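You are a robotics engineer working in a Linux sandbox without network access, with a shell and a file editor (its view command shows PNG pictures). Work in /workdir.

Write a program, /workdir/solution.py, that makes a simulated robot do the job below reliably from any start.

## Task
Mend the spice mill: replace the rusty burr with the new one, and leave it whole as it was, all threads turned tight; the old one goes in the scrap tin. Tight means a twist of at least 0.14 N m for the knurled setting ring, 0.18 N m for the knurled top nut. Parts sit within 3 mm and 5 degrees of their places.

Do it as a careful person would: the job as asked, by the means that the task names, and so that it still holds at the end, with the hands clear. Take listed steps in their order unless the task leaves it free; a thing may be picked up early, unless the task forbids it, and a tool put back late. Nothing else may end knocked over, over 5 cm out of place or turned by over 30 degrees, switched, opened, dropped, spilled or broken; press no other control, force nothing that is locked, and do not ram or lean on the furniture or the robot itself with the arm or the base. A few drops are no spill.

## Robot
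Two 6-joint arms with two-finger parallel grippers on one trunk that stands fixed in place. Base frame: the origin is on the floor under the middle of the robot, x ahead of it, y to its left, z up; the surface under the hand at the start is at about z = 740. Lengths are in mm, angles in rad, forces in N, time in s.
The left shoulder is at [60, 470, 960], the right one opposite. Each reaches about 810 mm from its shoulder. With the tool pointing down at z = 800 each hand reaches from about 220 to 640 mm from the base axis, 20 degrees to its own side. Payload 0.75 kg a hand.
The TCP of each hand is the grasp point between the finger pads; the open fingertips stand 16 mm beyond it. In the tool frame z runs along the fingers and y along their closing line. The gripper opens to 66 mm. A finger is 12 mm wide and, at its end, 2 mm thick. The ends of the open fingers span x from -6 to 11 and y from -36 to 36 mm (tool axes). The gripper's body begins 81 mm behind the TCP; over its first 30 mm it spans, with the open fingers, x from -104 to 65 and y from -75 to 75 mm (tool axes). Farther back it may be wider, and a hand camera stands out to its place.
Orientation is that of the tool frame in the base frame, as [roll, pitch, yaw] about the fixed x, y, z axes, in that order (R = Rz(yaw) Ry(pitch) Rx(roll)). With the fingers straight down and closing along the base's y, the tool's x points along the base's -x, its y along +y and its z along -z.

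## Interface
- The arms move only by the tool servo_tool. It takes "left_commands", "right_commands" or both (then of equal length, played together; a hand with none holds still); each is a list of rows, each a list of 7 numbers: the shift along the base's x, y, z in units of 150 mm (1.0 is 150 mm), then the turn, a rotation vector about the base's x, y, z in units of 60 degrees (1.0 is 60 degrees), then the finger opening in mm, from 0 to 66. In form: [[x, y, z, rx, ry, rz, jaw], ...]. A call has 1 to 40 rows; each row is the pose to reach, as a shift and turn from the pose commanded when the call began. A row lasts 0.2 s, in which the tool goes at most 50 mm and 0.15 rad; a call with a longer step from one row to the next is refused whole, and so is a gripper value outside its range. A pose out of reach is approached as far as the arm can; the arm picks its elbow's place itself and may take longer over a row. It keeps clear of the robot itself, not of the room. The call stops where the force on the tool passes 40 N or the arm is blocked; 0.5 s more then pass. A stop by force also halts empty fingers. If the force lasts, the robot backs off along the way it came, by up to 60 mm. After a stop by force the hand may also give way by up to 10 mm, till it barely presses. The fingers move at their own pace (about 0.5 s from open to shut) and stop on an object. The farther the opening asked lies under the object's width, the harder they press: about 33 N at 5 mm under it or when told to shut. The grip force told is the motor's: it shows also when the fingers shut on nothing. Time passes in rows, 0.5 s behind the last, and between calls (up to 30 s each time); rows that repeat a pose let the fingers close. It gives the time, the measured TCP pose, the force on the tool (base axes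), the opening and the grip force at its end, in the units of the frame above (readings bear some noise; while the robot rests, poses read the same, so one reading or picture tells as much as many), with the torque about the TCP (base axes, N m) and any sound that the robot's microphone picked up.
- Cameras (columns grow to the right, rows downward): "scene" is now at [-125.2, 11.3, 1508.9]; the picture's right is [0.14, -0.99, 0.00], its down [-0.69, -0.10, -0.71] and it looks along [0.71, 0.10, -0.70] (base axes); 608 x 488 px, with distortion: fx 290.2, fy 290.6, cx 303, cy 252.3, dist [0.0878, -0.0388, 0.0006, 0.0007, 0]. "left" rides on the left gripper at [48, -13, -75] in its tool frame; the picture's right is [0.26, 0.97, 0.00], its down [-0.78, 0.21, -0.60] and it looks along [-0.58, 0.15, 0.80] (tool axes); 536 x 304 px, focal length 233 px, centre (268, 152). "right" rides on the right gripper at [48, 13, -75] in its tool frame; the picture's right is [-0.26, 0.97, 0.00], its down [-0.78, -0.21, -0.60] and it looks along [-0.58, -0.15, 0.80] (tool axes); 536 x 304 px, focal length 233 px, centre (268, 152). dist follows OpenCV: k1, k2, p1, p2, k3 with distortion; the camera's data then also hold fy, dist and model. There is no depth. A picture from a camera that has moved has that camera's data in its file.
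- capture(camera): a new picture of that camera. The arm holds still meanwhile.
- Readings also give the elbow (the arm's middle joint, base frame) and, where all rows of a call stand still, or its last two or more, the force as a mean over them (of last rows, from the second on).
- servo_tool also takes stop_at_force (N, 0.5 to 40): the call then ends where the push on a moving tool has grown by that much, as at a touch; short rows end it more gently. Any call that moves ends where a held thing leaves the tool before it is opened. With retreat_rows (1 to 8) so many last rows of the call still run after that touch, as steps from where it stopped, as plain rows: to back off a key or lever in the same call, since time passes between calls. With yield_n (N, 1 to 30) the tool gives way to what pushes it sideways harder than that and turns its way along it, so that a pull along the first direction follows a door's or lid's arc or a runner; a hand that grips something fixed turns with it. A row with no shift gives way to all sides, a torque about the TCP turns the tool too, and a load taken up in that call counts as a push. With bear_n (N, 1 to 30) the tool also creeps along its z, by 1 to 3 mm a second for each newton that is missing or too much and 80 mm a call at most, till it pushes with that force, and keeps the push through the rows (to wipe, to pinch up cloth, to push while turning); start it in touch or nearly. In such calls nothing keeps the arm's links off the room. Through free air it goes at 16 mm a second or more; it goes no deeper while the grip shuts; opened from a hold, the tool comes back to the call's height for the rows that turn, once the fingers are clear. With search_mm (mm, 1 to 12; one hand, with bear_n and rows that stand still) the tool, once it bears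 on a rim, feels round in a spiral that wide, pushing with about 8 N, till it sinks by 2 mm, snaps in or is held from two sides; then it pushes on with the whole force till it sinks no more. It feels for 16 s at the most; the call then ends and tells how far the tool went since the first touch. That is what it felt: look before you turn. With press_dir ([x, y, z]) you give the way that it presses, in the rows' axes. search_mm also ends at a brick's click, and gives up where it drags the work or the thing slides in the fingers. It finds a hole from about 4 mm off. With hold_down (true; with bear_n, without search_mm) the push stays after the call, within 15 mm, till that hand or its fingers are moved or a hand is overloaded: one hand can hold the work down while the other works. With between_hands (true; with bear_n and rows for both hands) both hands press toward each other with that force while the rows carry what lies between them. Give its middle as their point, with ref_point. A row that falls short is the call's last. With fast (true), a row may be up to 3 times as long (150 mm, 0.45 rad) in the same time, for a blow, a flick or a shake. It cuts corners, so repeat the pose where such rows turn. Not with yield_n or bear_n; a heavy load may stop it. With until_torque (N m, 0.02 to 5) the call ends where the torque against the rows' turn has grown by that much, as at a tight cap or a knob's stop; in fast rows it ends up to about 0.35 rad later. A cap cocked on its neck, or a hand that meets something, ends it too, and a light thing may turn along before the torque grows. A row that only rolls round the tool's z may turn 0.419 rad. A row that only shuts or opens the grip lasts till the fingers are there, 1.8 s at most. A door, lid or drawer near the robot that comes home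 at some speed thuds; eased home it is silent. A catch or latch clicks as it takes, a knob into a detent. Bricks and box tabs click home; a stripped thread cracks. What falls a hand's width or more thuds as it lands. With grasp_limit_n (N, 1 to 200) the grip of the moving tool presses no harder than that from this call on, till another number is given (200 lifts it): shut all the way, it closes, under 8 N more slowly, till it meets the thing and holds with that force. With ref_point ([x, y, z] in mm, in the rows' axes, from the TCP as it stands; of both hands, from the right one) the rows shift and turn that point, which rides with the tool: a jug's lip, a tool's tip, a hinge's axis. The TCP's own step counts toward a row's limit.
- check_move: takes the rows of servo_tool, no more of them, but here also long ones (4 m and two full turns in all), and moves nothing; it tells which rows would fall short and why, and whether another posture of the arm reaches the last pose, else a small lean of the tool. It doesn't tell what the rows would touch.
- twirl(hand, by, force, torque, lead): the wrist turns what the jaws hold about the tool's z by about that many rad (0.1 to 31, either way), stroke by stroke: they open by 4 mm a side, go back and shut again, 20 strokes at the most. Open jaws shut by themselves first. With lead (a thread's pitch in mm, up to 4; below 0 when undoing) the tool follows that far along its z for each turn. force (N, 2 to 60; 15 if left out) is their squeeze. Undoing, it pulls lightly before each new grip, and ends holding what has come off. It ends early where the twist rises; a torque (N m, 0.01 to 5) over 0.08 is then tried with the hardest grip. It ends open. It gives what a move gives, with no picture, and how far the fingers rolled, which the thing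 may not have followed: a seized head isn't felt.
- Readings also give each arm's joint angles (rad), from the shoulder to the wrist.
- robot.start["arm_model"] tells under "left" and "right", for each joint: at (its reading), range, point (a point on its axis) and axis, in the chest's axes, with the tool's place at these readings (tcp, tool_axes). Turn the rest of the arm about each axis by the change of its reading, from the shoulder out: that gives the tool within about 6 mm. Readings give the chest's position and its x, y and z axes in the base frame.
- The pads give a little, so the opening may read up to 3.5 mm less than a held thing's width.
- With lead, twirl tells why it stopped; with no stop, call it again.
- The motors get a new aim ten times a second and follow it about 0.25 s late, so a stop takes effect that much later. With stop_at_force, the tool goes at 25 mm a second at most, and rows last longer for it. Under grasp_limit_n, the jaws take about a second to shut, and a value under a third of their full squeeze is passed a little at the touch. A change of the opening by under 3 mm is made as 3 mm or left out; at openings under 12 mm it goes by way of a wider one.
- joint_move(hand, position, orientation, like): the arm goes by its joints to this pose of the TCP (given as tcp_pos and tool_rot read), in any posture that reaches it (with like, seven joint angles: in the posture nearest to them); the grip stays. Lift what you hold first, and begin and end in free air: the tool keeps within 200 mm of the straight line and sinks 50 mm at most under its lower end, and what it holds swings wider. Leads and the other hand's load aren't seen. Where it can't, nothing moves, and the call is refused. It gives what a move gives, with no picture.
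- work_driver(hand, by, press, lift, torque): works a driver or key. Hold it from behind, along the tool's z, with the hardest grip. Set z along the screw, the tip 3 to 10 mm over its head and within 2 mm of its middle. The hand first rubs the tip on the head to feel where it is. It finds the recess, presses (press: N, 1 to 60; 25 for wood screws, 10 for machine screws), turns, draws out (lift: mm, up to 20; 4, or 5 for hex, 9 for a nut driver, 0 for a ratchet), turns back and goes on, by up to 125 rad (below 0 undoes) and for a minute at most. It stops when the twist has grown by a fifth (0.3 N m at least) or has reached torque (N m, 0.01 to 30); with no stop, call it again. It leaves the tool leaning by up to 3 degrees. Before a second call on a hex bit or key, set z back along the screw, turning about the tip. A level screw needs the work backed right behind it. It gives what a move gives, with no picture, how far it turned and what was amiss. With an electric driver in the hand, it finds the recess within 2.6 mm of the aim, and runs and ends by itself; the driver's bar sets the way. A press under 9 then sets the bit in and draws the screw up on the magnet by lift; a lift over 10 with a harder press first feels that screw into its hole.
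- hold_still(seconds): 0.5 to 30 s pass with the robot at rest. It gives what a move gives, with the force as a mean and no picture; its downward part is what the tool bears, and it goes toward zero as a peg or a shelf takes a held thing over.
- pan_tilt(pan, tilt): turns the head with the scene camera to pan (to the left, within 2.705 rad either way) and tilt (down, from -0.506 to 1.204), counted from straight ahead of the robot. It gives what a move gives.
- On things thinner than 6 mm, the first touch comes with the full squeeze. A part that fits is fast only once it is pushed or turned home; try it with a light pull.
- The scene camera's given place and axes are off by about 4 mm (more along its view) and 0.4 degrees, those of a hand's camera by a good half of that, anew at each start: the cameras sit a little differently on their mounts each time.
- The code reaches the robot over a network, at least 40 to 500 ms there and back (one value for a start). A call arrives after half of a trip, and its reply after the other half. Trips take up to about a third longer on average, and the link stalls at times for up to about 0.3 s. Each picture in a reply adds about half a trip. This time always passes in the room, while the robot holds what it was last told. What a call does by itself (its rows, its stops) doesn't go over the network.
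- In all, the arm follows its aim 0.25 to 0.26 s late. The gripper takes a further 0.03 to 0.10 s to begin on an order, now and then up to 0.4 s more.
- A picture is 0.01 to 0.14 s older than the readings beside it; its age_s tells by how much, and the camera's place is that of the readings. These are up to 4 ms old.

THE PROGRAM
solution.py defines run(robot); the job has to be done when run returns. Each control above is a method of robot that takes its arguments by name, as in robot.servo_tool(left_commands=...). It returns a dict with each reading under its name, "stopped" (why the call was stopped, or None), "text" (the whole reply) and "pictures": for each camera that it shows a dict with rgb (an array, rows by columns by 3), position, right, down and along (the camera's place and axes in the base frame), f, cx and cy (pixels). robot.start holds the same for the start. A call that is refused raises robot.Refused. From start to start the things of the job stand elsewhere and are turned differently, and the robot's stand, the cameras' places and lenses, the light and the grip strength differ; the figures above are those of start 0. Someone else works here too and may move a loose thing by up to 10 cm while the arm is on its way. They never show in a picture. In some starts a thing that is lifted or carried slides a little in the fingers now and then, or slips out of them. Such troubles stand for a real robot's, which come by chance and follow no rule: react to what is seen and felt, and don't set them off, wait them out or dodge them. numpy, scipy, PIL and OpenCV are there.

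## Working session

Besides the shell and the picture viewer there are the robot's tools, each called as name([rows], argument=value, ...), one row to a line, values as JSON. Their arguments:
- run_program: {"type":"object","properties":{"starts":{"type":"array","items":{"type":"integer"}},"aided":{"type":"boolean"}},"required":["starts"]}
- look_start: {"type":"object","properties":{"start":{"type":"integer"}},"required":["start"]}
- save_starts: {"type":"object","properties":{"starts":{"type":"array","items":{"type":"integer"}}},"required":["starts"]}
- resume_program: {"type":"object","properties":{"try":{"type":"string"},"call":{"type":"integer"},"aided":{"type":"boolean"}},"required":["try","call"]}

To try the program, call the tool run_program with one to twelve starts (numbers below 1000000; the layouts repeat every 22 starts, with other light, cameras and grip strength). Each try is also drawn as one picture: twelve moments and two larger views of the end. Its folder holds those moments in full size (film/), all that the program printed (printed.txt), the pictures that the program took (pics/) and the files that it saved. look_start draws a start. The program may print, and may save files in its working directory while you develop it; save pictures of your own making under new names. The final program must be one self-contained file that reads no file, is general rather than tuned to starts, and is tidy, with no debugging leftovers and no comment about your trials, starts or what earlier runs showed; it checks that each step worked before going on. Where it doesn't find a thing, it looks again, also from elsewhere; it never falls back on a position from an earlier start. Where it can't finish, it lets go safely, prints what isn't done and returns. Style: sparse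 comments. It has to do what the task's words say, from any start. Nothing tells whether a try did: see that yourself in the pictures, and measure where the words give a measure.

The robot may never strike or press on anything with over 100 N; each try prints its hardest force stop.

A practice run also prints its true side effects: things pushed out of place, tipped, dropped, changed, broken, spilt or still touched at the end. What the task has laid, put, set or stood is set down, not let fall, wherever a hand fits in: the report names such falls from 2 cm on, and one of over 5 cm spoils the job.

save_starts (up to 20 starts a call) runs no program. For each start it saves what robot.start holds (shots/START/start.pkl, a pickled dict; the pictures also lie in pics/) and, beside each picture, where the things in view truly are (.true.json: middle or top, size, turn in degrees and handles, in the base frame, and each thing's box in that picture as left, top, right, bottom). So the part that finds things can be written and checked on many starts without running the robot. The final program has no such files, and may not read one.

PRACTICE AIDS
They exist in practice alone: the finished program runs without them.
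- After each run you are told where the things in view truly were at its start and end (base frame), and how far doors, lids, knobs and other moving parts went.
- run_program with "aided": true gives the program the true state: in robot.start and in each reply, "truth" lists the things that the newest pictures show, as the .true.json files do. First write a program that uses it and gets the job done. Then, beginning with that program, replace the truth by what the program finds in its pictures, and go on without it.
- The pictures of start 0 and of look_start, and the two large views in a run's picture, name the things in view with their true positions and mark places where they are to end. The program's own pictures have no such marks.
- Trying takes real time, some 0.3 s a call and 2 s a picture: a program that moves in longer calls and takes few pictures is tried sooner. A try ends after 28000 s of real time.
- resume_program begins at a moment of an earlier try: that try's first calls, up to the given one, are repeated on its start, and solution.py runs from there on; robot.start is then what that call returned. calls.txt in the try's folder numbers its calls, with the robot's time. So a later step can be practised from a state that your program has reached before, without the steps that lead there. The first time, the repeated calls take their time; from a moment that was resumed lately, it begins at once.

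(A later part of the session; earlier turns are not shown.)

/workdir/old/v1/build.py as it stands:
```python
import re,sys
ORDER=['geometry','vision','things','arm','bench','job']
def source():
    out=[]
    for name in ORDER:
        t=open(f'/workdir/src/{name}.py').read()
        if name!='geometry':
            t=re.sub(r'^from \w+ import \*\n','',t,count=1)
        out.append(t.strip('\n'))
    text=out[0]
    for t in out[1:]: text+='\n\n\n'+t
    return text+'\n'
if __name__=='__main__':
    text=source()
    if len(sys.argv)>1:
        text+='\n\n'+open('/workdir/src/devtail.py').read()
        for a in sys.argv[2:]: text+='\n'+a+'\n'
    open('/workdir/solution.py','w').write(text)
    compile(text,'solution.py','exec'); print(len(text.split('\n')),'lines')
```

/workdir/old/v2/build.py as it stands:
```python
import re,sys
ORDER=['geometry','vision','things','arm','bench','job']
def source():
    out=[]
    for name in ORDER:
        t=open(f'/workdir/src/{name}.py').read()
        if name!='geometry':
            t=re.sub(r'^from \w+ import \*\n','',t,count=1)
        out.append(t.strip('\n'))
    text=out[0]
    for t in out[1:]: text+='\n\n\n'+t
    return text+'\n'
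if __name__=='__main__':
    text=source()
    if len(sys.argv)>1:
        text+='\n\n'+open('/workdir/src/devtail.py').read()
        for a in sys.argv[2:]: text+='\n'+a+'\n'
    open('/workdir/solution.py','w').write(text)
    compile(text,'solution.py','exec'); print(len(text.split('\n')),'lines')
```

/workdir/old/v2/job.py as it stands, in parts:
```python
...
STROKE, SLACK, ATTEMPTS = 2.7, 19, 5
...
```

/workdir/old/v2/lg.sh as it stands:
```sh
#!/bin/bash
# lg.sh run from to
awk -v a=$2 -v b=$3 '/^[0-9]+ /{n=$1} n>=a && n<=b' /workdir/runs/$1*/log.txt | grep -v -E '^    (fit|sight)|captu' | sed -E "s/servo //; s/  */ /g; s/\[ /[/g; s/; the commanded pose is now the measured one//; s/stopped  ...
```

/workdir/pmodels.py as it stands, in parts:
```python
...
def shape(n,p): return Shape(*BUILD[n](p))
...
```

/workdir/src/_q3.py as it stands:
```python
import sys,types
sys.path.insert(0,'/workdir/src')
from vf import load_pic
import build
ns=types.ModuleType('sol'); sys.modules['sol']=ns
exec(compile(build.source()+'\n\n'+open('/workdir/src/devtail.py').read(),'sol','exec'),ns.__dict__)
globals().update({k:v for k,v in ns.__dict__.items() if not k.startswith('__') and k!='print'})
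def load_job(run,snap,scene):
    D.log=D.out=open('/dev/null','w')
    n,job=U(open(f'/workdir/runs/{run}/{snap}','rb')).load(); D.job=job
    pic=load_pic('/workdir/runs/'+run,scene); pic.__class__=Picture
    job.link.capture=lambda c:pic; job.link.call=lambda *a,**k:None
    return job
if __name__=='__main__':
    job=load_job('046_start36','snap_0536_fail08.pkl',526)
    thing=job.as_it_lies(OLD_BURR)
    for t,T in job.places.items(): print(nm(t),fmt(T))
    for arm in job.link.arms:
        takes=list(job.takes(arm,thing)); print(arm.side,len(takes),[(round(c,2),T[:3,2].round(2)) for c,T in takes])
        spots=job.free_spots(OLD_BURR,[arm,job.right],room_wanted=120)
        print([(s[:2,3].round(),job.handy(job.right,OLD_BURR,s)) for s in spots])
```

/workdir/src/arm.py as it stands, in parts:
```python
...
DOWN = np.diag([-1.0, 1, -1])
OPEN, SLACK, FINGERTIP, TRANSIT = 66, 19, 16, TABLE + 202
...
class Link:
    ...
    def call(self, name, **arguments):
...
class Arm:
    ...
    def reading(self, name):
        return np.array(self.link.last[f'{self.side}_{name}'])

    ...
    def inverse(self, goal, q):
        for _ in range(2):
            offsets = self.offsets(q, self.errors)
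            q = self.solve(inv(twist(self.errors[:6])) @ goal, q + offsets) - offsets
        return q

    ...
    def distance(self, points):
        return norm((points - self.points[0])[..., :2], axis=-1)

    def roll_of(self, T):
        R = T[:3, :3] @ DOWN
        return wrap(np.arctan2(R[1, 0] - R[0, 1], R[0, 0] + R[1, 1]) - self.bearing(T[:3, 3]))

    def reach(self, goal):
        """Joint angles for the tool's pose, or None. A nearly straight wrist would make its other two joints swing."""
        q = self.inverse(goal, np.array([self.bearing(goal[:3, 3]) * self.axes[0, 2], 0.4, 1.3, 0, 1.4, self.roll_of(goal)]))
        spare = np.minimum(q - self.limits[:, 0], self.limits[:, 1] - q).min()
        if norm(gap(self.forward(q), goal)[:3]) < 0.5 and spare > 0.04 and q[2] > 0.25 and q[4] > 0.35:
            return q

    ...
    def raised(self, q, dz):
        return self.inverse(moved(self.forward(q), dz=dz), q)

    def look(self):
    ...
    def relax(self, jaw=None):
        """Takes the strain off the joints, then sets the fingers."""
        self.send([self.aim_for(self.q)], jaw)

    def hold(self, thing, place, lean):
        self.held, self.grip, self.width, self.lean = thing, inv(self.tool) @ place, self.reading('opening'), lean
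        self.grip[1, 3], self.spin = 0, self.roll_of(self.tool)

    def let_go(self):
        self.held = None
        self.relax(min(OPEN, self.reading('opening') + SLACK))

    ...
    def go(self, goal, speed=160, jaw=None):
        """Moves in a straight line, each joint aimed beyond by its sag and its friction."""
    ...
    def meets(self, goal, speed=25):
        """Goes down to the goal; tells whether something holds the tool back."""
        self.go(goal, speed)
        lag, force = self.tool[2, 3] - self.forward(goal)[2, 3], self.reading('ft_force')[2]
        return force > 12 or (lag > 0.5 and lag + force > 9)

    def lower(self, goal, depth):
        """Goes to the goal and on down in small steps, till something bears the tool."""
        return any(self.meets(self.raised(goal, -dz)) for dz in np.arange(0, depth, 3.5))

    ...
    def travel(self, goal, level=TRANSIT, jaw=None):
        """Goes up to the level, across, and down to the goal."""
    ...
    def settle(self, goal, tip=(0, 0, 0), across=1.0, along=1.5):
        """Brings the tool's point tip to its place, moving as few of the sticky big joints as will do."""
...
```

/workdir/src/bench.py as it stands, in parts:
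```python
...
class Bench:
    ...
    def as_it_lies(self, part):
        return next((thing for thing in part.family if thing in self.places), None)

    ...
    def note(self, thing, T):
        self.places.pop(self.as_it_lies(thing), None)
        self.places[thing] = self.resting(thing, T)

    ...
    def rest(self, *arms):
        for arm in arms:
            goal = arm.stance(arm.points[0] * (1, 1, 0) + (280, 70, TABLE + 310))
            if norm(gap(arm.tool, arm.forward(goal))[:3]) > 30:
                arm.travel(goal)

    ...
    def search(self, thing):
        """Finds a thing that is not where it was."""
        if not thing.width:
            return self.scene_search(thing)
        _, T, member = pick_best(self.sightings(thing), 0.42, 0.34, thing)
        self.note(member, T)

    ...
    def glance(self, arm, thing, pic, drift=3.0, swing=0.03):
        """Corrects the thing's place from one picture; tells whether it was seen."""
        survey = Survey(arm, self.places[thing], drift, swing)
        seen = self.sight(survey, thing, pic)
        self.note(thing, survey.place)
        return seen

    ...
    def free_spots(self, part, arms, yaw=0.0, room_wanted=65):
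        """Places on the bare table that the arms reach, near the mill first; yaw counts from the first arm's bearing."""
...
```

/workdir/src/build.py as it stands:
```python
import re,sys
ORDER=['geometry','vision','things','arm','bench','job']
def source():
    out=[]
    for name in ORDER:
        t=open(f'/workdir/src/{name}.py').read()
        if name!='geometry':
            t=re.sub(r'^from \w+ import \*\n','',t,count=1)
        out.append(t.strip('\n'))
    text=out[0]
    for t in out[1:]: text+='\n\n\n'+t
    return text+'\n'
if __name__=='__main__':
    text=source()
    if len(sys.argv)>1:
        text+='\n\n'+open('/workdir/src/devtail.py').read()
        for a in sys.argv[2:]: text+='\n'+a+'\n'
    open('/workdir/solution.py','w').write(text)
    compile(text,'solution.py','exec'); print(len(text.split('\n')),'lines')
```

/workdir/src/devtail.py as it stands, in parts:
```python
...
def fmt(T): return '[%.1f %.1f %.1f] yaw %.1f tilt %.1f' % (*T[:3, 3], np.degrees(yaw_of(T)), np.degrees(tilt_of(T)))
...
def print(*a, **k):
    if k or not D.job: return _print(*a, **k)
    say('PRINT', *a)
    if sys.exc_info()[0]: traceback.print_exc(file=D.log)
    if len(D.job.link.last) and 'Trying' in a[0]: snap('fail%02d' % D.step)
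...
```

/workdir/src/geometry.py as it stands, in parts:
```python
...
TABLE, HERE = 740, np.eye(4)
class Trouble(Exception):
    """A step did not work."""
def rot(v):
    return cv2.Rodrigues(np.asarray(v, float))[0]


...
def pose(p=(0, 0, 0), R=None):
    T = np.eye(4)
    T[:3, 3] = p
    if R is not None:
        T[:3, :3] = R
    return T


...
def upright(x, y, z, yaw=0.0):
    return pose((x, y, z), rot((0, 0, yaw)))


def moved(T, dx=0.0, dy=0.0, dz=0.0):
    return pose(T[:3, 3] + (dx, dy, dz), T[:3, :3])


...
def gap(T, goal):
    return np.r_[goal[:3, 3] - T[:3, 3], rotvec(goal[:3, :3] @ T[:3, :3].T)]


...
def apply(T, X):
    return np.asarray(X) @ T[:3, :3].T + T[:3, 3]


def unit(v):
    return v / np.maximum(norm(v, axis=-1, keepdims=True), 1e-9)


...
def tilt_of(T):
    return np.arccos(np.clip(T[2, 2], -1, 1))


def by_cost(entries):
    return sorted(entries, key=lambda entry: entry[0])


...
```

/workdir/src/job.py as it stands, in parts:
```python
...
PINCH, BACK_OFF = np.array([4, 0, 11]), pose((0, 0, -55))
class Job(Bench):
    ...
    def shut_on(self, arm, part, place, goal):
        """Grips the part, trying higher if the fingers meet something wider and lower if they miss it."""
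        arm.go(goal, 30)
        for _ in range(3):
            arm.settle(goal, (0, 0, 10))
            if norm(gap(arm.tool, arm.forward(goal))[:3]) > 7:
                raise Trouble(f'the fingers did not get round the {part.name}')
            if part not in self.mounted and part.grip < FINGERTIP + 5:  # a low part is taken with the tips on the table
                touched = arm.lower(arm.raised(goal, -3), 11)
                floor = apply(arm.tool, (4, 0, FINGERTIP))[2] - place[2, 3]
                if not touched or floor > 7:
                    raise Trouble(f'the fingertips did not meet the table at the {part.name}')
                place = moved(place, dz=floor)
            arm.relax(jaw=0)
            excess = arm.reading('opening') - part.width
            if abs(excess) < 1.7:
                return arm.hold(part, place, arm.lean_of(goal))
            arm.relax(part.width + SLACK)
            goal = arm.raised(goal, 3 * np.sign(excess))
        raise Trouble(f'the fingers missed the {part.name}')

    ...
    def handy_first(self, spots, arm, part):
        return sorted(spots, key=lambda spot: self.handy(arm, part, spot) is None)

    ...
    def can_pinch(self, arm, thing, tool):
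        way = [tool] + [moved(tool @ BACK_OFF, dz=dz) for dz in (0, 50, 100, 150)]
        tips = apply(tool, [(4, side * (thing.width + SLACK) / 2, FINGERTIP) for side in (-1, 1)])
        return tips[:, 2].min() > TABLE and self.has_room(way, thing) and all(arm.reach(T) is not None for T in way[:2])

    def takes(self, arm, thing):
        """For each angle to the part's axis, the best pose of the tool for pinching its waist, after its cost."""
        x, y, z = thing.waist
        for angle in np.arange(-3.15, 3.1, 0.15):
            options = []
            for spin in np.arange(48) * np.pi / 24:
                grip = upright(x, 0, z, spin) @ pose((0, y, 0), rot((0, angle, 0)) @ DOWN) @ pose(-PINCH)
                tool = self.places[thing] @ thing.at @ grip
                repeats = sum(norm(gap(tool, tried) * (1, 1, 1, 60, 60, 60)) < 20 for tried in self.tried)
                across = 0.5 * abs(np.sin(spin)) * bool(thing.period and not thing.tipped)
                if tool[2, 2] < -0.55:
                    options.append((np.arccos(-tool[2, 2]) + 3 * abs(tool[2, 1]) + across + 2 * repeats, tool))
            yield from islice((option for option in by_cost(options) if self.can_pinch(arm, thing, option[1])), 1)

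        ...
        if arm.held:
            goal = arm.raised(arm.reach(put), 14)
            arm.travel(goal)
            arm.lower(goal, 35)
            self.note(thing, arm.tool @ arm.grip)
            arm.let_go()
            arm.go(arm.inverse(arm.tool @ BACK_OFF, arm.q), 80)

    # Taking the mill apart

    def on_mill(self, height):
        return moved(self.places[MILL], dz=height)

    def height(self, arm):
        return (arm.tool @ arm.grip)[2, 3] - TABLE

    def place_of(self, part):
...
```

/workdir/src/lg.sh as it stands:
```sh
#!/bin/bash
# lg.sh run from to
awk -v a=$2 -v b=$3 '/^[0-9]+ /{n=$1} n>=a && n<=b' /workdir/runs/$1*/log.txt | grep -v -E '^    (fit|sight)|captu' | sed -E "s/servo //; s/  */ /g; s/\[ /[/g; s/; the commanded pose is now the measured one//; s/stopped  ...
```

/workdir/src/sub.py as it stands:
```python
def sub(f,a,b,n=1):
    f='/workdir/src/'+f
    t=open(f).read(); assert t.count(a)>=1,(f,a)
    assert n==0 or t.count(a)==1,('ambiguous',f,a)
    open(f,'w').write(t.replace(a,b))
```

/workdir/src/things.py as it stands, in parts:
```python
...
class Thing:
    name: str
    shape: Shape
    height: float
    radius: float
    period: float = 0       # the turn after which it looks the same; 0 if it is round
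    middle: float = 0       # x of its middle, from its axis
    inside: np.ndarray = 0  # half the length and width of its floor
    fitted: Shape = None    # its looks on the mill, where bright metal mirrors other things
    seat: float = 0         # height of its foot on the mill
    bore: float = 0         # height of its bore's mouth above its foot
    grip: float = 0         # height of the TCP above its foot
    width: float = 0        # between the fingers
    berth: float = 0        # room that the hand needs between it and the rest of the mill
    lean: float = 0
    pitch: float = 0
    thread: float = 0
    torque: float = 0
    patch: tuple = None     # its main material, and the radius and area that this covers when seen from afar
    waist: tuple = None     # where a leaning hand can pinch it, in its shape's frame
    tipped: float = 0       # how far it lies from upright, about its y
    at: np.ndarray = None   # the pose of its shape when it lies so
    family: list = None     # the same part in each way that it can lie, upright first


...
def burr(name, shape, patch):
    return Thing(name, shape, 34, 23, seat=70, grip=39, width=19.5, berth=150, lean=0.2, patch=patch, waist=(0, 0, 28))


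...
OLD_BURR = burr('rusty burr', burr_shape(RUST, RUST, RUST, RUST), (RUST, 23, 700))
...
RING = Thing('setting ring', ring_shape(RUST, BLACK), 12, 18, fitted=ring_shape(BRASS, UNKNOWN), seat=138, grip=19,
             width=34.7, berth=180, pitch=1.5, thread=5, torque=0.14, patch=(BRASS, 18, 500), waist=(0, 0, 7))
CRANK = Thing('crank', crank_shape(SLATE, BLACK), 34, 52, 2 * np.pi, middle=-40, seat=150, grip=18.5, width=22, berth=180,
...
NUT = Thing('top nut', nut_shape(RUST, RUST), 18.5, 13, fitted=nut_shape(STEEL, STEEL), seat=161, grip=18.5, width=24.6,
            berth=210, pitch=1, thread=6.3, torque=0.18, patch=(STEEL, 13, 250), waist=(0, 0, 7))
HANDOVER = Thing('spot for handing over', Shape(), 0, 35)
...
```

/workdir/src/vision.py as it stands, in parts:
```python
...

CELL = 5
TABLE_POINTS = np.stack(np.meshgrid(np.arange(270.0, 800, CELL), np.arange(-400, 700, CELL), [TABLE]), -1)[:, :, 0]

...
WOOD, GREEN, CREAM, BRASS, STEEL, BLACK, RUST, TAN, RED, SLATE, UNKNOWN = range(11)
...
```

View /workdir/tmp/m.png

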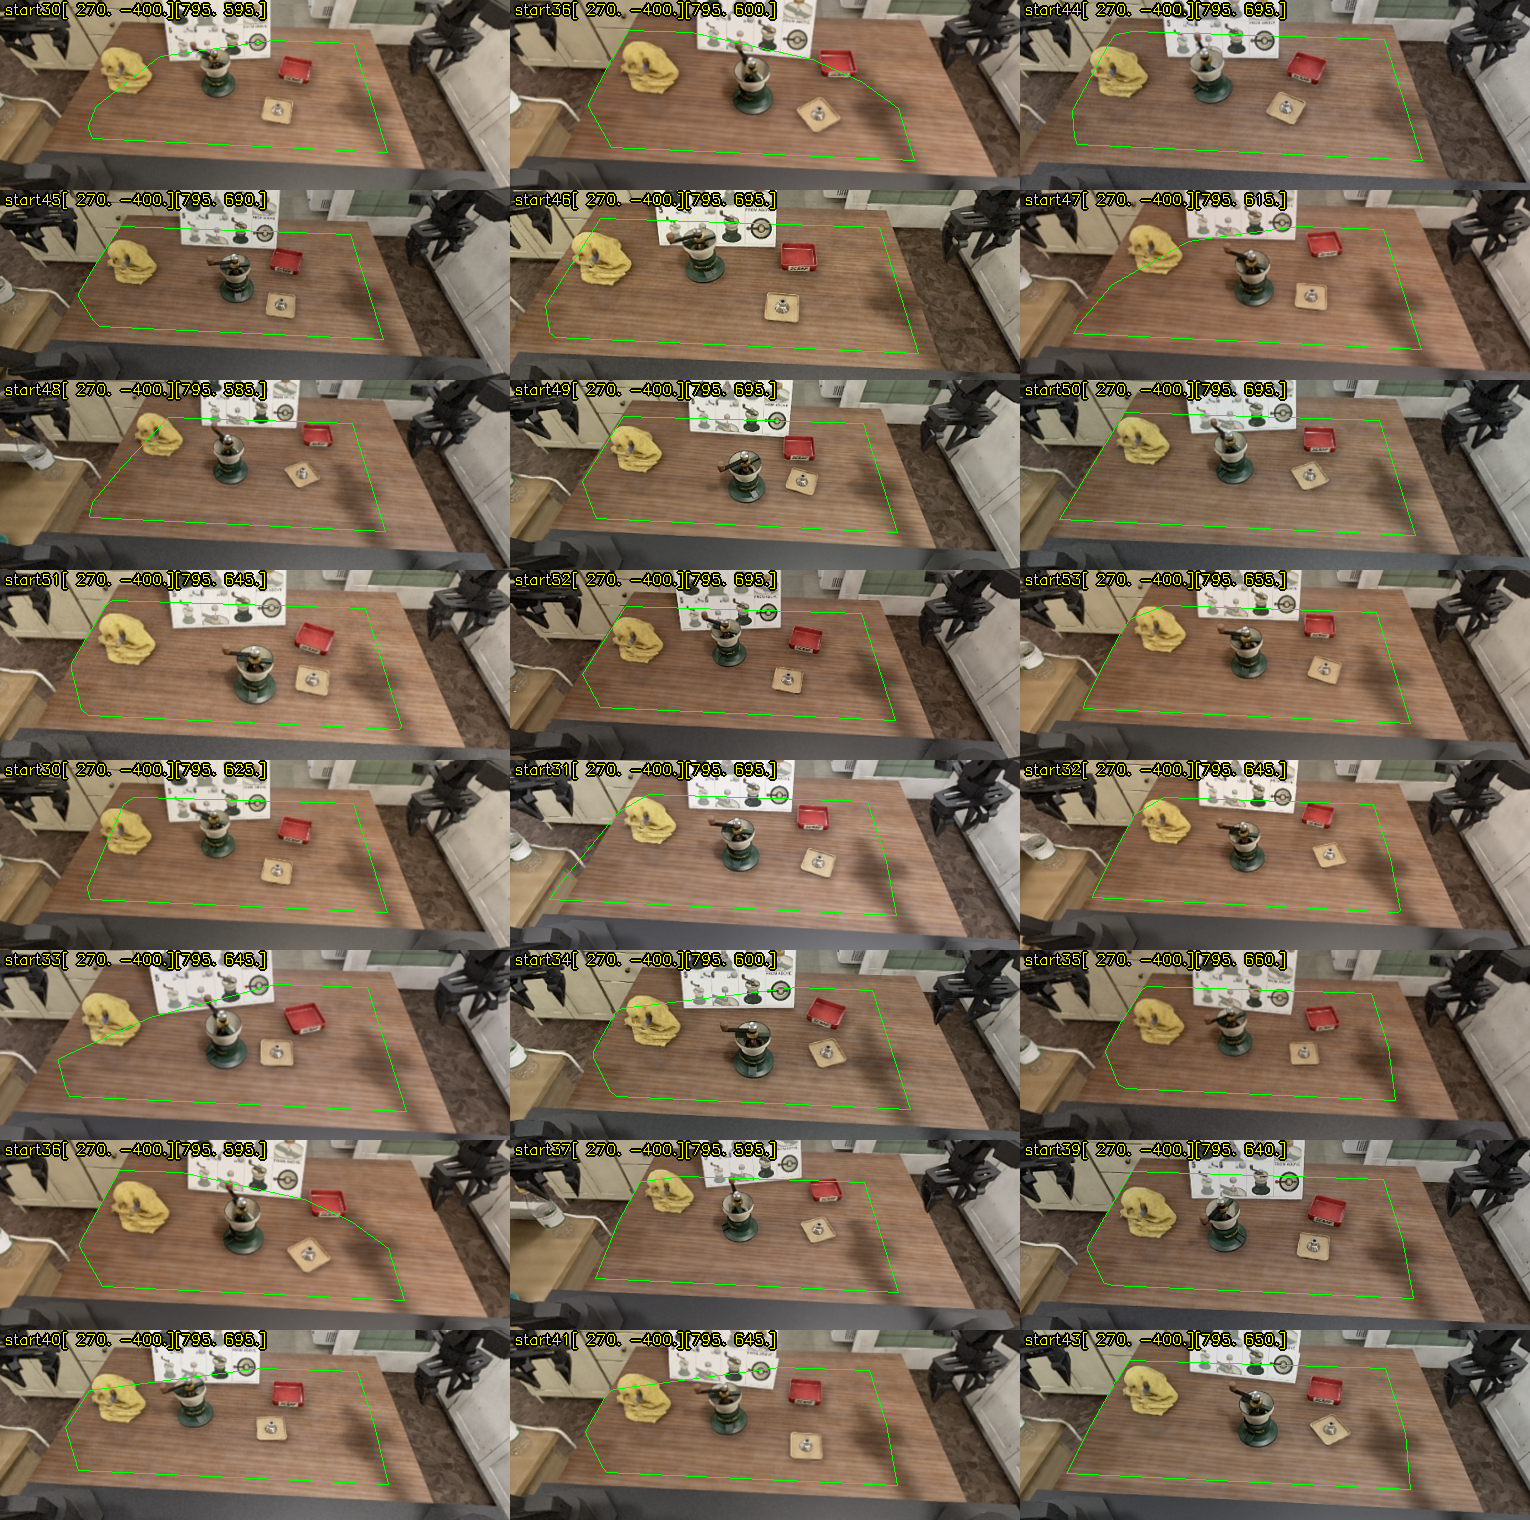

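```bash
cd /workdir/src; python _q3.py
```

```text
tray [409.5 -142.7 740.0] yaw -57.5 tilt 0.0
new burr [409.3 -142.6 744.0] yaw -57.5 tilt 0.0
top nut [391.2 265.2 740.0] yaw 174.8 tilt 0.0
crank [357.2 339.3 740.0] yaw -120.0 tilt 0.0
setting ring [310.8 158.4 740.0] yaw 83.4 tilt 0.0
hopper [541.0 226.4 740.0] yaw -129.0 tilt 0.0
mill [465.3 70.1 740.0] yaw -147.0 tilt 0.0
scrap tin [631.2 -224.9 740.0] yaw -90.2 tilt 0.0
rusty burr* [345.4 95.3 740.0] yaw 69.8 tilt 0.0
left 0 []
[(array([300.,  -5.]), 1), (array([330.,  -5.]), -0.5), (array([310.,  25.]), 1), (array([300., -35.]), -1), (array([330., -35.]), -0.5), (array([300.,  55.]), 1), (array([360., -35.]), 0), (array([300., -65.]), -1), (array([340.,  25.]), 0), (array([360.,  -5.]), 0), (array([300., -95.]), -1), (array([390., -25.]), 0)]
right 0 []
[(array([300.,  -5.]), 1), (array([330.,  -5.]), -0.5), (array([565., -65.]), 0), (array([535., -65.]), 0), (array([310.,  25.]), 1), (array([300., -35.]), -1), (array([545., -95.]), 0), (array([330., -35.]), -0.5), (array([ 450., -355.]), 0), (array([ 420., -355.]), 0), (array([590., -85.]), 0), (array([ 390., -355.]), 0), (array([ 360., -350.]), 0), (array([300.,  55.]), 1), (array([360., -35.]), 0), (array([300., -65.]), -1), (array([ 470., -380.]), 0), (array([ 440., -385.]), 0), (array([ 410., -385.]), 0), (array([ 370., -380.]), 0)]
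```

```bash
cd /workdir/src; ./lg.sh 046_start51 626 816 200 | grep -E '\*' | grep -v -E "located|grip |> "; ./lg.sh 046_start51 642 653 150 | grep -v '\*';  ./lg.sh 046_start51 963 1042 200 | grep -E '\*' | grep -v -E "located|grip |> "; ./lg.sh 046_start51 1008 1019 150 | grep -v '\*'
```

```text
 * #626 1296s LAB dropped new burr [524.0, 51.0, 755.0] 111
 * #638 1320s recognise 0.43 new burr* hint [542. 58.] [529.4 53.1 740.0] yaw 113.3 TRUE#638 [524.0, 51.0] foot 721.0 yaw -150.0 tilt 111
 * #638 1320s FOUND search new burr* [529.4 53.1 740.0] yaw 113.3 TRUE#638 [524.0, 51.0] foot 721.0 yaw -150.0 tilt 111
 * #642 1333s FOUND shift left new burr* take [527. 65. 764.] [-0.13 -0.35 -0.93] side -0.24 put [507. 157. 764.] [-0.21 -0.21 -0.96] tilt 112
 * #653 1358s PRINT lab new burr Trouble('the new burr left the fingers')
 * #664 1380s recognise 0.55 new burr* hint [456. 154.] [450.3 159.3 740.0] yaw -72.3 TRUE#664 [448.0, 153.0] foot 721.0 yaw 57.0 tilt 111
 * #664 1380s FOUND search new burr* [450.3 159.3 740.0] yaw -72.3 TRUE#664 [448.0, 153.0] foot 721.0 yaw 57.0 tilt 111
 * #668 1392s FOUND shift left new burr* take [453. 151. 763.] [0. -0.01 -1. ] side 0.00 put [561. 150. 763.] [0. 0. -1.] tilt 112
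 * #696 1453s recognise 0.59 new burr* hint [583. 150.] [572.2 150.0 740.0] yaw -176.9 TRUE#696 [567.0, 147.0] foot 721.0 yaw -50.0 tilt 111
 * #696 1453s FOUND search new burr* [572.2 150.0 740.0] yaw -176.9 TRUE#696 [567.0, 147.0] foot 721.0 yaw -50.0 tilt 111
 * #700 1466s FOUND shift left new burr* take [556. 149. 763.] [-0.01 -0. -1. ] side 0.00 put [283. -80. 763.] [0. 0. -1.] tilt 112
 * #733 1536s recognise 0.55 new burr* hint [305. -78.] [302.7 -78.0 740.0] yaw -176.9 TRUE#733 [294.0, -80.0] foot 721.0 yaw -48.0 tilt 111
 * #733 1536s FOUND search new burr* [302.7 -78.0 740.0] yaw -176.9 TRUE#733 [294.0, -80.0] foot 721.0 yaw -48.0 tilt 111
 * #739 1551s FOUND shift left new burr* take [286. -79. 763.] [-0.01 -0. -1. ] side 0.00 put [555. 152. 763.] [0. 0. -1.] tilt 112
 * #743 1562s NOT sighted new burr like 0.20
 * #771 1623s recognise 0.53 new burr* hint [558. 139.] [556.0 134.9 740.0] yaw 87.2 TRUE#771 [551.0, 134.0] foot 721.0 yaw -139.0 tilt 111
 * #771 1623s FOUND search new burr* [556.0 134.9 740.0] yaw 87.2 TRUE#771 [551.0, 134.0] foot 721.0 yaw -139.0 tilt 111
 * #775 1636s FOUND shift left new burr* take [557. 152. 763.] [-0.03 -0.67 -0.74] side 0.00 put [475. 160. 781.] [-0. -0.68 -0.73] tilt 26
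 * #806 1702s recognise 0.75 new burr hint [475. 158.] [476.5 160.0 740.0] yaw 0.0 TRUE#806 [475.0, 157.0] foot 740.0 yaw -66.0 tilt 0
 * #806 1702s FOUND search new burr [476.5 160.0 740.0] yaw 0.0 TRUE#806 [475.0, 157.0] foot 740.0 yaw -66.0 tilt 0
 * #816 1722s LAB OK new burr tries 2 1
643 1338.9 l 18 p [534.1 86.4 944.6] j6 -0.53 F [4.8 -3.5 0.7] Tz -0.03 o 42.9
644 1341.5 l 8 p [531.6 84.4 815.7] j6 -0.71 F [0.4 -0.3 1.5] Tz 0.05 o 42.9
646 1345.1 l 8 p [527.9 69.4 772.3] j6 -0.56 F [-0.1 -1.2 0.4] Tz -0.03 o 42.9
647 1346.8 l 3 p [529.8 65.5 767.8] j6 -0.57 F [-2. 0.8 1.3] Tz -0.01 o 42.9
648 1348.4 l 3 p [528.5 65.7 766.2] j6 -0.57 F [-0.3 1.4 0.6] Tz -0.02 o 42.9
649 1350.0 l 3 p [529. 65. 764.8] j6 -0.57 F [1.2 -0.1 5.6] Tz 0.03 o 42.5
650 1352.1 l 2 p [527.7 65. 765.1] j6 -0.57 F [5. -3.6 0.6] Tz 0.02 o 18.9
651 1354.2 l 5 p [529.3 86.1 811.6] j6 -0.57 F [1.7 -1.8 -2.6] Tz -0.03 o 18.9
652 1357.3 l 8 p [528.1 89.4 1004.9] j6 -0.36 F [3.2 -2.1 0.3] Tz 0.0 o 0.0 heard: thud STOP8: the held thing left the tool
653 1358.5 anchor p [528. 89.4 1004.8] j6 -0.36 F [1.8 -1.6 1. ] Tz 0.0 o 0.0
 job.recover(); job.pick(arm, part); arm.look()
 * #963 2019s LAB dropped new burr [550.0, 31.0, 755.0] 111
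 * #975 2044s recognise 0.48 new burr* hint [563. 39.] [554.0 32.1 740.0] yaw 69.8 TRUE#975 [550.0, 31.0] foot 721.0 yaw 153.0 tilt 111
 * #975 2044s FOUND search new burr* [554.0 32.1 740.0] yaw 69.8 TRUE#975 [550.0, 31.0] foot 721.0 yaw 153.0 tilt 111
 * #979 2058s FOUND shift left new burr* take [555. 42. 764.] [0.19 -0.21 -0.96] side 0.24 put [500. 155. 764.] [0.15 0. -0.99] tilt 112
 * #1007 2119s recognise 0.59 new burr* hint [520. 150.] [513.0 150.5 740.0] yaw 174.4 TRUE#1007 [508.0, 148.0] foot 721.0 yaw -104.0 tilt 111
 * #1007 2119s FOUND search new burr* [513.0 150.5 740.0] yaw 174.4 TRUE#1007 [508.0, 148.0] foot 721.0 yaw -104.0 tilt 111
 * #1011 2132s FOUND shift left new burr* take [505. 151. 763.] [-0.01 0. -1. ] side 0.00 put [291. -80. 763.] [0. 0. -1.] tilt 112
 * #1019 2150s PRINT lab new burr Trouble('the new burr left the fingers')
 * #1031 2173s recognise 0.75 new burr hint [517. 146.] [520.9 143.9 740.0] yaw 0.0 TRUE#1031 [519.0, 143.0] foot 740.0 yaw -74.0 tilt 0
 * #1031 2173s FOUND search new burr [520.9 143.9 740.0] yaw 0.0 TRUE#1031 [519.0, 143.0] foot 740.0 yaw -74.0 tilt 0
 * #1042 2195s LAB OK new burr tries 2 1
1008 2124.9 l 5 p [484.4 138.4 960.7] j6 1.17 F [0.3 -0.3 -1.1] Tz -0.03 o 65.9 
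1009 2129.5 l 18 p [340. 539.2 1052.5] j6 0.01 F [-0.5 -0.5 -1.4] Tz 0.01 o 65.9 
1010 2131.6 pan_t l 0 {'pan': 0.05, 'tilt': 0.85} p [340.1 539.3 1053. ] j6 0.01 F [-0.1 -0.6 -1.7] Tz 0.03 o 65.9 
1012 2137.1 l 15 p [504. 150.7 958.3] j6 0.55 F [-4. 2.3 -1.3] Tz 0.0 o 42.9 
1013 2139.5 l 7 p [504.2 151.5 820. ] j6 0.54 F [0.2 -0.5 0. ] Tz 0.01 o 42.9 
1015 2142.9 l 8 p [505.7 149.7 773. ] j6 0.55 F [0. 0.4 1.1] Tz -0.01 o 42.9 
1016 2144.5 l 3 p [505. 150.1 764.4] j6 0.55 F [0.4 0.1 0.8] Tz 0.0 o 42.9 
1017 2146.7 l 2 p [503.5 149.4 764.3] j6 0.55 F [0.1 0.8 -0.4] Tz -0.04 o 18.9 
1018 2149.0 l 5 p [505.1 149.1 819.8] j6 0.55 F [0.9 -0.9 -1.2] Tz -0.01 o 0.0  STOP5: the held thing left the tool
1019 2150.2 anchor p [504.2 149.5 820.5] j6 0.55 F [-1.3 1.7 -0.3] Tz -0.03 o 0.0 
 job.recover(); job.pick(arm, part); arm.look()
```

```bash
cd /workdir/src; cat > _p.py <<'EOF'
from sub import sub
import re
t=open('job.py').read()
a=t.index("    def takes(self, arm, thing):"); b=t.index("    # Taking the mill apart")
t=t[:a]+'''    def takes(self, arm, thing, rough):
        """For each angle, the best pose of the tool for pinching the part's waist, or roughly its middle, after its cost."""
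        (x, y, z), at = ((0, 0, thing.height / 2), HERE) if rough else (thing.waist, thing.at)
        for angle in np.arange(-3.15, 3.1, 0.15):
            options = []
            for spin in np.arange(48) * np.pi / 24:
                tool = self.places[thing] @ at @ upright(x, 0, z, spin) @ pose((0, y, 0), rot((0, angle, 0)) @ DOWN) @ pose(-PINCH)
                repeats = sum(norm(gap(tool, tried) * (1, 1, 1, 60, 60, 60)) < 20 for tried in self.tried)
                across = 0.5 * abs(np.sin(spin)) * bool(thing.period and not thing.tipped)
                if tool[2, 2] < -0.55:
                    options.append((np.arccos(-tool[2, 2]) + 3 * abs(tool[2, 1]) + across + 2 * repeats, tool))
            yield from islice((option for option in by_cost(options) if self.can_pinch(arm, thing, option[1])), 1)

    def plans(self, arm, thing, taker, takes):
        """Ways to put the part down, best first: nearly upright, or else in the open with its top toward the arm."""
        part, lie, plans = thing.family[0], self.places[thing] @ thing.at, []
        self.link.call('pan_tilt', pan=0.05, tilt=0.85)
        roomy = self.free_spots(replace(part, middle=0), [arm], room_wanted=120)[:10:2]
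        handy = self.handy_first(self.free_spots(replace(part, middle=0), [arm, taker]), taker, part)[:3]
        for (cost, take), yaw, pitch in product(takes, np.arange(8) * np.pi / 4, np.linspace(-0.9, 0.9, 13)):
            put = pose(R=rot((0, 0, yaw)) @ rot((0, pitch, 0)) @ DOWN)
            T = put @ inv(take) @ lie
            X = apply(T, part.shape.corners)
            foot = np.r_[(X.min(0) + X.max(0))[:2] / 2, X[:, 2].min()]
            for member in part.family:
                miss = abs(tilt_of(T) - member.tipped)
                if miss < (0.15 if member.tipped else 0.5):
                    for rank, spot in enumerate(roomy if member.tipped else handy + roomy):
                        away = T[:3, 2] @ unit((spot[:3, 3] - arm.points[0]) * (1, 1, 0)) * bool(member.tipped)
                        plans.append((cost + abs(pitch) + 5 * member.tipped + 4 * miss + away + rank / 10, take,
                                      moved(put, *spot[:3, 3] - foot)))
        return ((take, put) for _, take, put in by_cost(plans) if self.can_pinch(arm, thing, put))

    def shift(self, thing, taker):
        """Moves a part to where the taker can get at it, and turns it toward upright."""
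        arms = sorted(self.link.arms, key=lambda arm: arm.distance(self.places[thing][:3, 3]) + 120 * (arm is not taker))
        self.rest(*arms)
        for rough, arm in product([False, True] if 2 * thing.radius < OPEN else [False], arms):
            takes = list(self.takes(arm, thing, rough))
            if takes and (plan := next(self.plans(arm, thing, taker, takes), None)):
                self.carry(arm, thing, *plan, OPEN if rough else thing.width + SLACK + 4)
                return self.search(thing)
        self.search(thing)
        raise Trouble(f'the hand cannot get at the {thing.name}')

    def carry(self, arm, thing, take, put, jaw):
        self.tried.append(take)
        back = inv(self.places[thing])
        arm.travel(arm.reach(take @ BACK_OFF), jaw=jaw)
        self.glance(arm, thing, arm.look(), drift=5, swing=0.06)
        take = self.places[thing] @ back @ take
        goal = arm.inverse(take, arm.q)
        if not arm.meets(arm.inverse(take @ pose((0, 0, -8)), arm.q), 40):
            arm.go(goal, 30)
            arm.settle(goal, PINCH)
            arm.relax(jaw=0)
            if arm.reading('opening') > 1:
                arm.hold(thing, self.places[thing], None)
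            else:
                arm.relax(jaw)
        arm.go(arm.inverse(take @ BACK_OFF, arm.q), 80)
        if arm.held:
            goal = arm.raised(arm.reach(put), 14)
            arm.travel(goal)
            arm.lower(goal, 35)
            self.note(thing, arm.tool @ arm.grip)
            arm.let_go()
            arm.go(arm.inverse(arm.tool @ BACK_OFF, arm.q), 80)

'''+t[b:]
open('job.py','w').write(t)
sub('vision.py', """CELL = 5
TABLE_POINTS = np.stack(np.meshgrid(np.arange(270.0, 800, CELL), np.arange(-400, 700, CELL), [TABLE]), -1)[:, :, 0]""",
"""CELL, SPAN = 5, 560  # the work stays this near the robot's middle line
TABLE_POINTS = np.stack(np.meshgrid(np.arange(270.0, 800, CELL), np.arange(-400, SPAN, CELL), [TABLE]), -1)[:, :, 0]""")
sub('vision.py', """    for _ in range(3):
        best = np.unravel""", """    score[abs(points[..., 1]) > SPAN] = 0
    for _ in range(3):
        best = np.unravel""")
EOF
python _p.py
cat > _q4.py <<'EOF'
from _q3 import *
import time
job=load_job('046_start36','snap_0536_fail08.pkl',526)
thing=job.as_it_lies(OLD_BURR)
def test(thing,taker):
    t0=time.process_time()
    for rough,arm in product([False,True],job.link.arms):
        takes=list(job.takes(arm,thing,rough))
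        plan=takes and next(job.plans(arm,thing,taker,takes),None)
        if plan:
            T=plan[1]@inv(plan[0])@job.places[thing]@thing.at
            print(fmt(job.places[thing]),'rough',rough,arm.side,len(takes),'take',plan[0][:3,2],'put',plan[1][:3,3].round(),plan[1][:3,2],'tilt %.0f'%np.degrees(tilt_of(T)),'cpu %.1f'%(time.process_time()-t0))
            return plan[1]@inv(plan[0])@job.places[thing], tilt_of(T)
    print(fmt(job.places[thing]),'none')
for x,y,yaw in [(345,95,1.2),(339,-9,-1.9),(375,70,1.57),(550,50,2),(280,-80,3),(400,160,0.3)]:
    job.note(thing,upright(x,y,0,yaw))
    for k in range(3):
        r=test(thing,job.right)
        if not r or r[1]<0.6: break
        job.note(thing,r[0])
    print()
EOF
python _q4.py
```

```text
[345.0 95.0 740.0] yaw 68.8 tilt 0.0 rough True left 10 take [-0.  0. -1.] put [292. -12. 773.] [ 0.  0. -1.] tilt 111 cpu 1.4
[296.1 -12.4 740.0] yaw 127.5 tilt 0.0 rough False left 3 take [-0.2  -0.13 -0.97] put [371. 204. 763.] [ 0.  0. -1.] tilt 112 cpu 0.5
[379.7 201.2 740.0] yaw 140.4 tilt 0.0 rough False left 7 take [-0.01  0.01 -1.  ] put [330. -26. 763.] [ 0.  0. -1.] tilt 112 cpu 0.7

[339.0 -9.0 740.0] yaw -108.9 tilt 0.0 rough False left 3 take [-0.12  0.03 -0.99] put [365. 210. 763.] [ 0.  0. -1.] tilt 112 cpu 0.5
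[375.4 196.7 740.0] yaw 132.3 tilt 0.0 rough False left 6 take [-0.01  0.01 -1.  ] put [330. -26. 763.] [ 0.  0. -1.] tilt 112 cpu 0.6
[330.0 -35.1 740.0] yaw 90.0 tilt 0.0 rough False left 9 take [ 0.    0.01 -1.  ] put [346. 224. 763.] [ 0.  0. -1.] tilt 112 cpu 0.5

[375.0 70.0 740.0] yaw 90.0 tilt 0.0 rough True left 7 take [-0.  0. -1.] put [291. -18. 773.] [ 0.  0. -1.] tilt 111 cpu 1.3
[295.5 -18.2 740.0] yaw 120.0 tilt 0.0 rough False left 6 take [-0.22 -0.1  -0.97] put [371. 204. 763.] [ 0.  0. -1.] tilt 112 cpu 0.5
[379.7 201.2 740.0] yaw 140.4 tilt 0.0 rough False left 7 take [-0.01  0.01 -1.  ] put [330. -26. 763.] [ 0.  0. -1.] tilt 112 cpu 0.7

[550.0 50.0 740.0] yaw 114.6 tilt 0.0 none

[280.0 -80.0 740.0] yaw 171.9 tilt 0.0 rough False left 3 take [-0.06 -0.24 -0.97] put [336. -11. 763.] [ 0.  0. -1.] tilt 112 cpu 0.5
[344.7 -13.8 740.0] yaw 140.4 tilt 0.0 rough False left 7 take [-0.01  0.01 -1.  ] put [371. 204. 763.] [ 0.  0. -1.] tilt 112 cpu 0.4
[376.9 198.1 740.0] yaw 135.0 tilt 0.0 rough False left 6 take [-0.01  0.01 -1.  ] put [330. -18. 763.] [ 0.  0. -1.] tilt 112 cpu 0.6

[400.0 160.0 740.0] yaw 17.2 tilt 0.0 rough True left 12 take [ 0.  0. -1.] put [291.  -4. 773.] [ 0.  0. -1.] tilt 111 cpu 1.2
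[295.4 -3.9 740.0] yaw 112.5 tilt 0.0 rough False left 6 take [-0.23 -0.07 -0.97] put [371. 204. 763.] [ 0.  0. -1.] tilt 112 cpu 0.4
[379.7 201.2 740.0] yaw 140.4 tilt 0.0 rough False left 7 take [-0.01  0.01 -1.  ] put [330. -26. 763.] [ 0.  0. -1.] tilt 112 cpu 0.6
```

```bash
cd /workdir/src; cat > _q5.py <<'EOF'
from _q3 import *
job=load_job('046_start36','snap_0536_fail08.pkl',526)
thing=job.as_it_lies(OLD_BURR); arm=job.left
for x,y,yaw in [(380,201,2.45),(330,-35,1.57),(450,-300,-2.8)]:
    job.note(thing,upright(x,y,0,yaw))
    for arm in job.link.arms:
        takes=list(job.takes(arm,thing,False))
        lie=job.places[thing]@thing.at
        print(x,y,arm.side,[(round(float(np.degrees(np.arccos(-T[2,2])))),round(float(np.degrees(np.arccos(-T[:3,2]@lie[:3,2])))),round(float(arm.roll_of(T)),1)) for c,T in takes])
arm=job.left
for arm,spots in [(job.left,[(380,201),(330,-35),(400,160),(450,380),(560,60)]),(job.right,[(330,-35),(450,-330),(350,-280),(540,-65)])]:
  for x,y in spots:
    out=''
    for yaw in np.arange(8)*np.pi/4:
        best=[0,0]
        for pitch in np.linspace(-0.9,0.9,13):
            put=pose((x,y,782),rot((0,0,yaw))@rot((0,pitch,0))@DOWN)
            if job.can_pinch(arm,thing,put): best=[min(best[0],pitch),max(best[1],pitch)]
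        out+=' %.2f/%.2f'%tuple(best)
    print(arm.side,x,y,out)
EOF
python _q5.py
```

```text
380 201 left [(7, 112, 3.1), (11, 103, 3.1), (22, 95, 3.1), (29, 86, -0.0), (18, 95, -0.0), (8, 103, 0.0), (1, 112, 0.0)]
380 201 right []
330 -35 left [(7, 112, 2.6), (11, 103, 2.6), (17, 95, 2.6), (25, 86, 2.6), (34, 77, -0.5), (25, 86, -0.5), (11, 103, -0.5), (7, 112, -0.5)]
330 -35 right [(7, 112, 0.5), (11, 103, 0.5), (17, 95, 0.5), (11, 103, -2.6), (7, 112, -2.6)]
450 -300 left []
450 -300 right [(7, 112, 3.0), (11, 103, 3.0), (22, 95, 3.0), (52, 60, -0.1), (43, 69, -0.1), (37, 77, -0.1), (22, 95, -0.1), (8, 103, -0.1), (1, 112, -0.1)]
left 380 201  -0.90/0.45 -0.90/0.45 -0.30/0.75 -0.15/0.30 -0.60/0.75 -0.60/0.30 -0.90/0.00 -0.30/0.15
left 330 -35  -0.60/0.15 -0.30/0.30 -0.00/0.75 -0.00/0.15 -0.15/0.30 -0.45/0.15 -0.90/0.00 -0.30/0.00
left 400 160  -0.90/0.00 0.00/0.00 -0.00/0.30 0.00/0.30 0.00/0.75 0.00/0.00 -0.45/0.00 -0.30/0.00
left 450 380  -0.75/0.75 -0.90/0.75 -0.60/0.75 -0.75/0.75 -0.00/0.75 -0.90/0.75 -0.75/0.45 -0.90/0.45
left 560 60  0.00/0.00 0.00/0.00 0.00/0.00 0.00/0.00 0.00/0.00 0.00/0.00 0.00/0.00 0.00/0.00
right 330 -35  -0.60/0.15 -0.30/0.30 -0.75/0.45 -0.90/0.15 -0.45/0.30 -0.30/0.15 -0.45/0.60 -0.30/0.60
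right 450 -330  -0.90/0.60 -0.90/0.60 -0.90/0.45 -0.90/0.75 -0.75/0.75 -0.60/0.75 -0.45/0.75 -0.75/0.75
right 350 -280  -0.90/0.60 -0.15/0.60 -0.90/0.60 -0.75/0.30 -0.75/0.15 -0.45/0.15 -0.90/0.75 -0.60/0.75
right 540 -65  -0.60/0.00 -0.45/0.00 -0.75/0.00 0.00/0.00 0.00/0.45 0.00/0.45 0.00/0.60 0.00/0.00
```

```bash
cd /workdir/src; cat > _p.py <<'EOF'
from sub import sub
sub('job.py', """                if miss < (0.15 if member.tipped else 0.5):""", """                if miss < (0.15 if member.tipped else part.steady):""")
sub('things.py', """    tipped: float = 0       # how""", """    steady: float = 0.5     # the tilt from which it still settles upright
    tipped: float = 0       # how""")
sub('things.py', """lean=0.2, patch=patch, waist=(0, 0, 28))""", """lean=0.2, patch=patch, waist=(0, 0, 28),
                 steady=0.92)""")
sub('things.py', """patch=(BRASS, 18, 500), waist=(0, 0, 7))""", """patch=(BRASS, 18, 500), waist=(0, 0, 7), steady=0.9)""")
sub('things.py', """patch=(STEEL, 13, 250), waist=(0, 0, 7))""", """patch=(STEEL, 13, 250), waist=(0, 0, 7), steady=0.75)""")
EOF
python _p.py; sed -i 's/r\[1\]<0.6/r[1]<1/' _q4.py; python _q4.py
```

```text
[345.0 95.0 740.0] yaw 68.8 tilt 0.0 rough True left 10 take [ 0.12 -0.77 -0.62] put [330.  -1. 776.] [-0.   -0.43 -0.9 ] tilt 45 cpu 1.3

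[339.0 -9.0 740.0] yaw -108.9 tilt 0.0 rough False left 3 take [-0.12  0.03 -0.99] put [365. 210. 763.] [ 0.  0. -1.] tilt 112 cpu 0.4
[375.4 196.7 740.0] yaw 132.3 tilt 0.0 rough False left 6 take [ 0.09 -0.3  -0.95] put [330. -13. 786.] [-0.   -0.68 -0.73] tilt 52 cpu 0.7

[375.0 70.0 740.0] yaw 90.0 tilt 0.0 rough True left 7 take [-0.  0. -1.] put [291. -18. 773.] [ 0.  0. -1.] tilt 111 cpu 1.3
[295.5 -18.2 740.0] yaw 120.0 tilt 0.0 rough False left 6 take [-0.2  -0.41 -0.89] put [376. -30. 786.] [ 0.78  0.   -0.62] tilt 43 cpu 0.5

[550.0 50.0 740.0] yaw 114.6 tilt 0.0 none

[280.0 -80.0 740.0] yaw 171.9 tilt 0.0 rough False left 3 take [-0.06 -0.24 -0.97] put [336. -11. 763.] [ 0.  0. -1.] tilt 112 cpu 0.5
[344.7 -13.8 740.0] yaw 140.4 tilt 0.0 rough False left 7 take [ 0.24 -0.37 -0.9 ] put [380. 193. 781.] [-0.   -0.68 -0.73] tilt 43 cpu 0.5

[400.0 160.0 740.0] yaw 17.2 tilt 0.0 rough True left 12 take [ 0.  0. -1.] put [291.  -4. 773.] [ 0.  0. -1.] tilt 111 cpu 1.2
[295.4 -3.9 740.0] yaw 112.5 tilt 0.0 rough False left 6 take [-0.25 -0.38 -0.89] put [366. -35. 786.] [ 0.78  0.   -0.62] tilt 43 cpu 0.4
```

```bash
cd /workdir; python src/build.py dev "$(cat src/lab2.py)" "LOUD=('PRINT','LAB F','LAB B','ERROR')"
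```

```text
1958 lines
```

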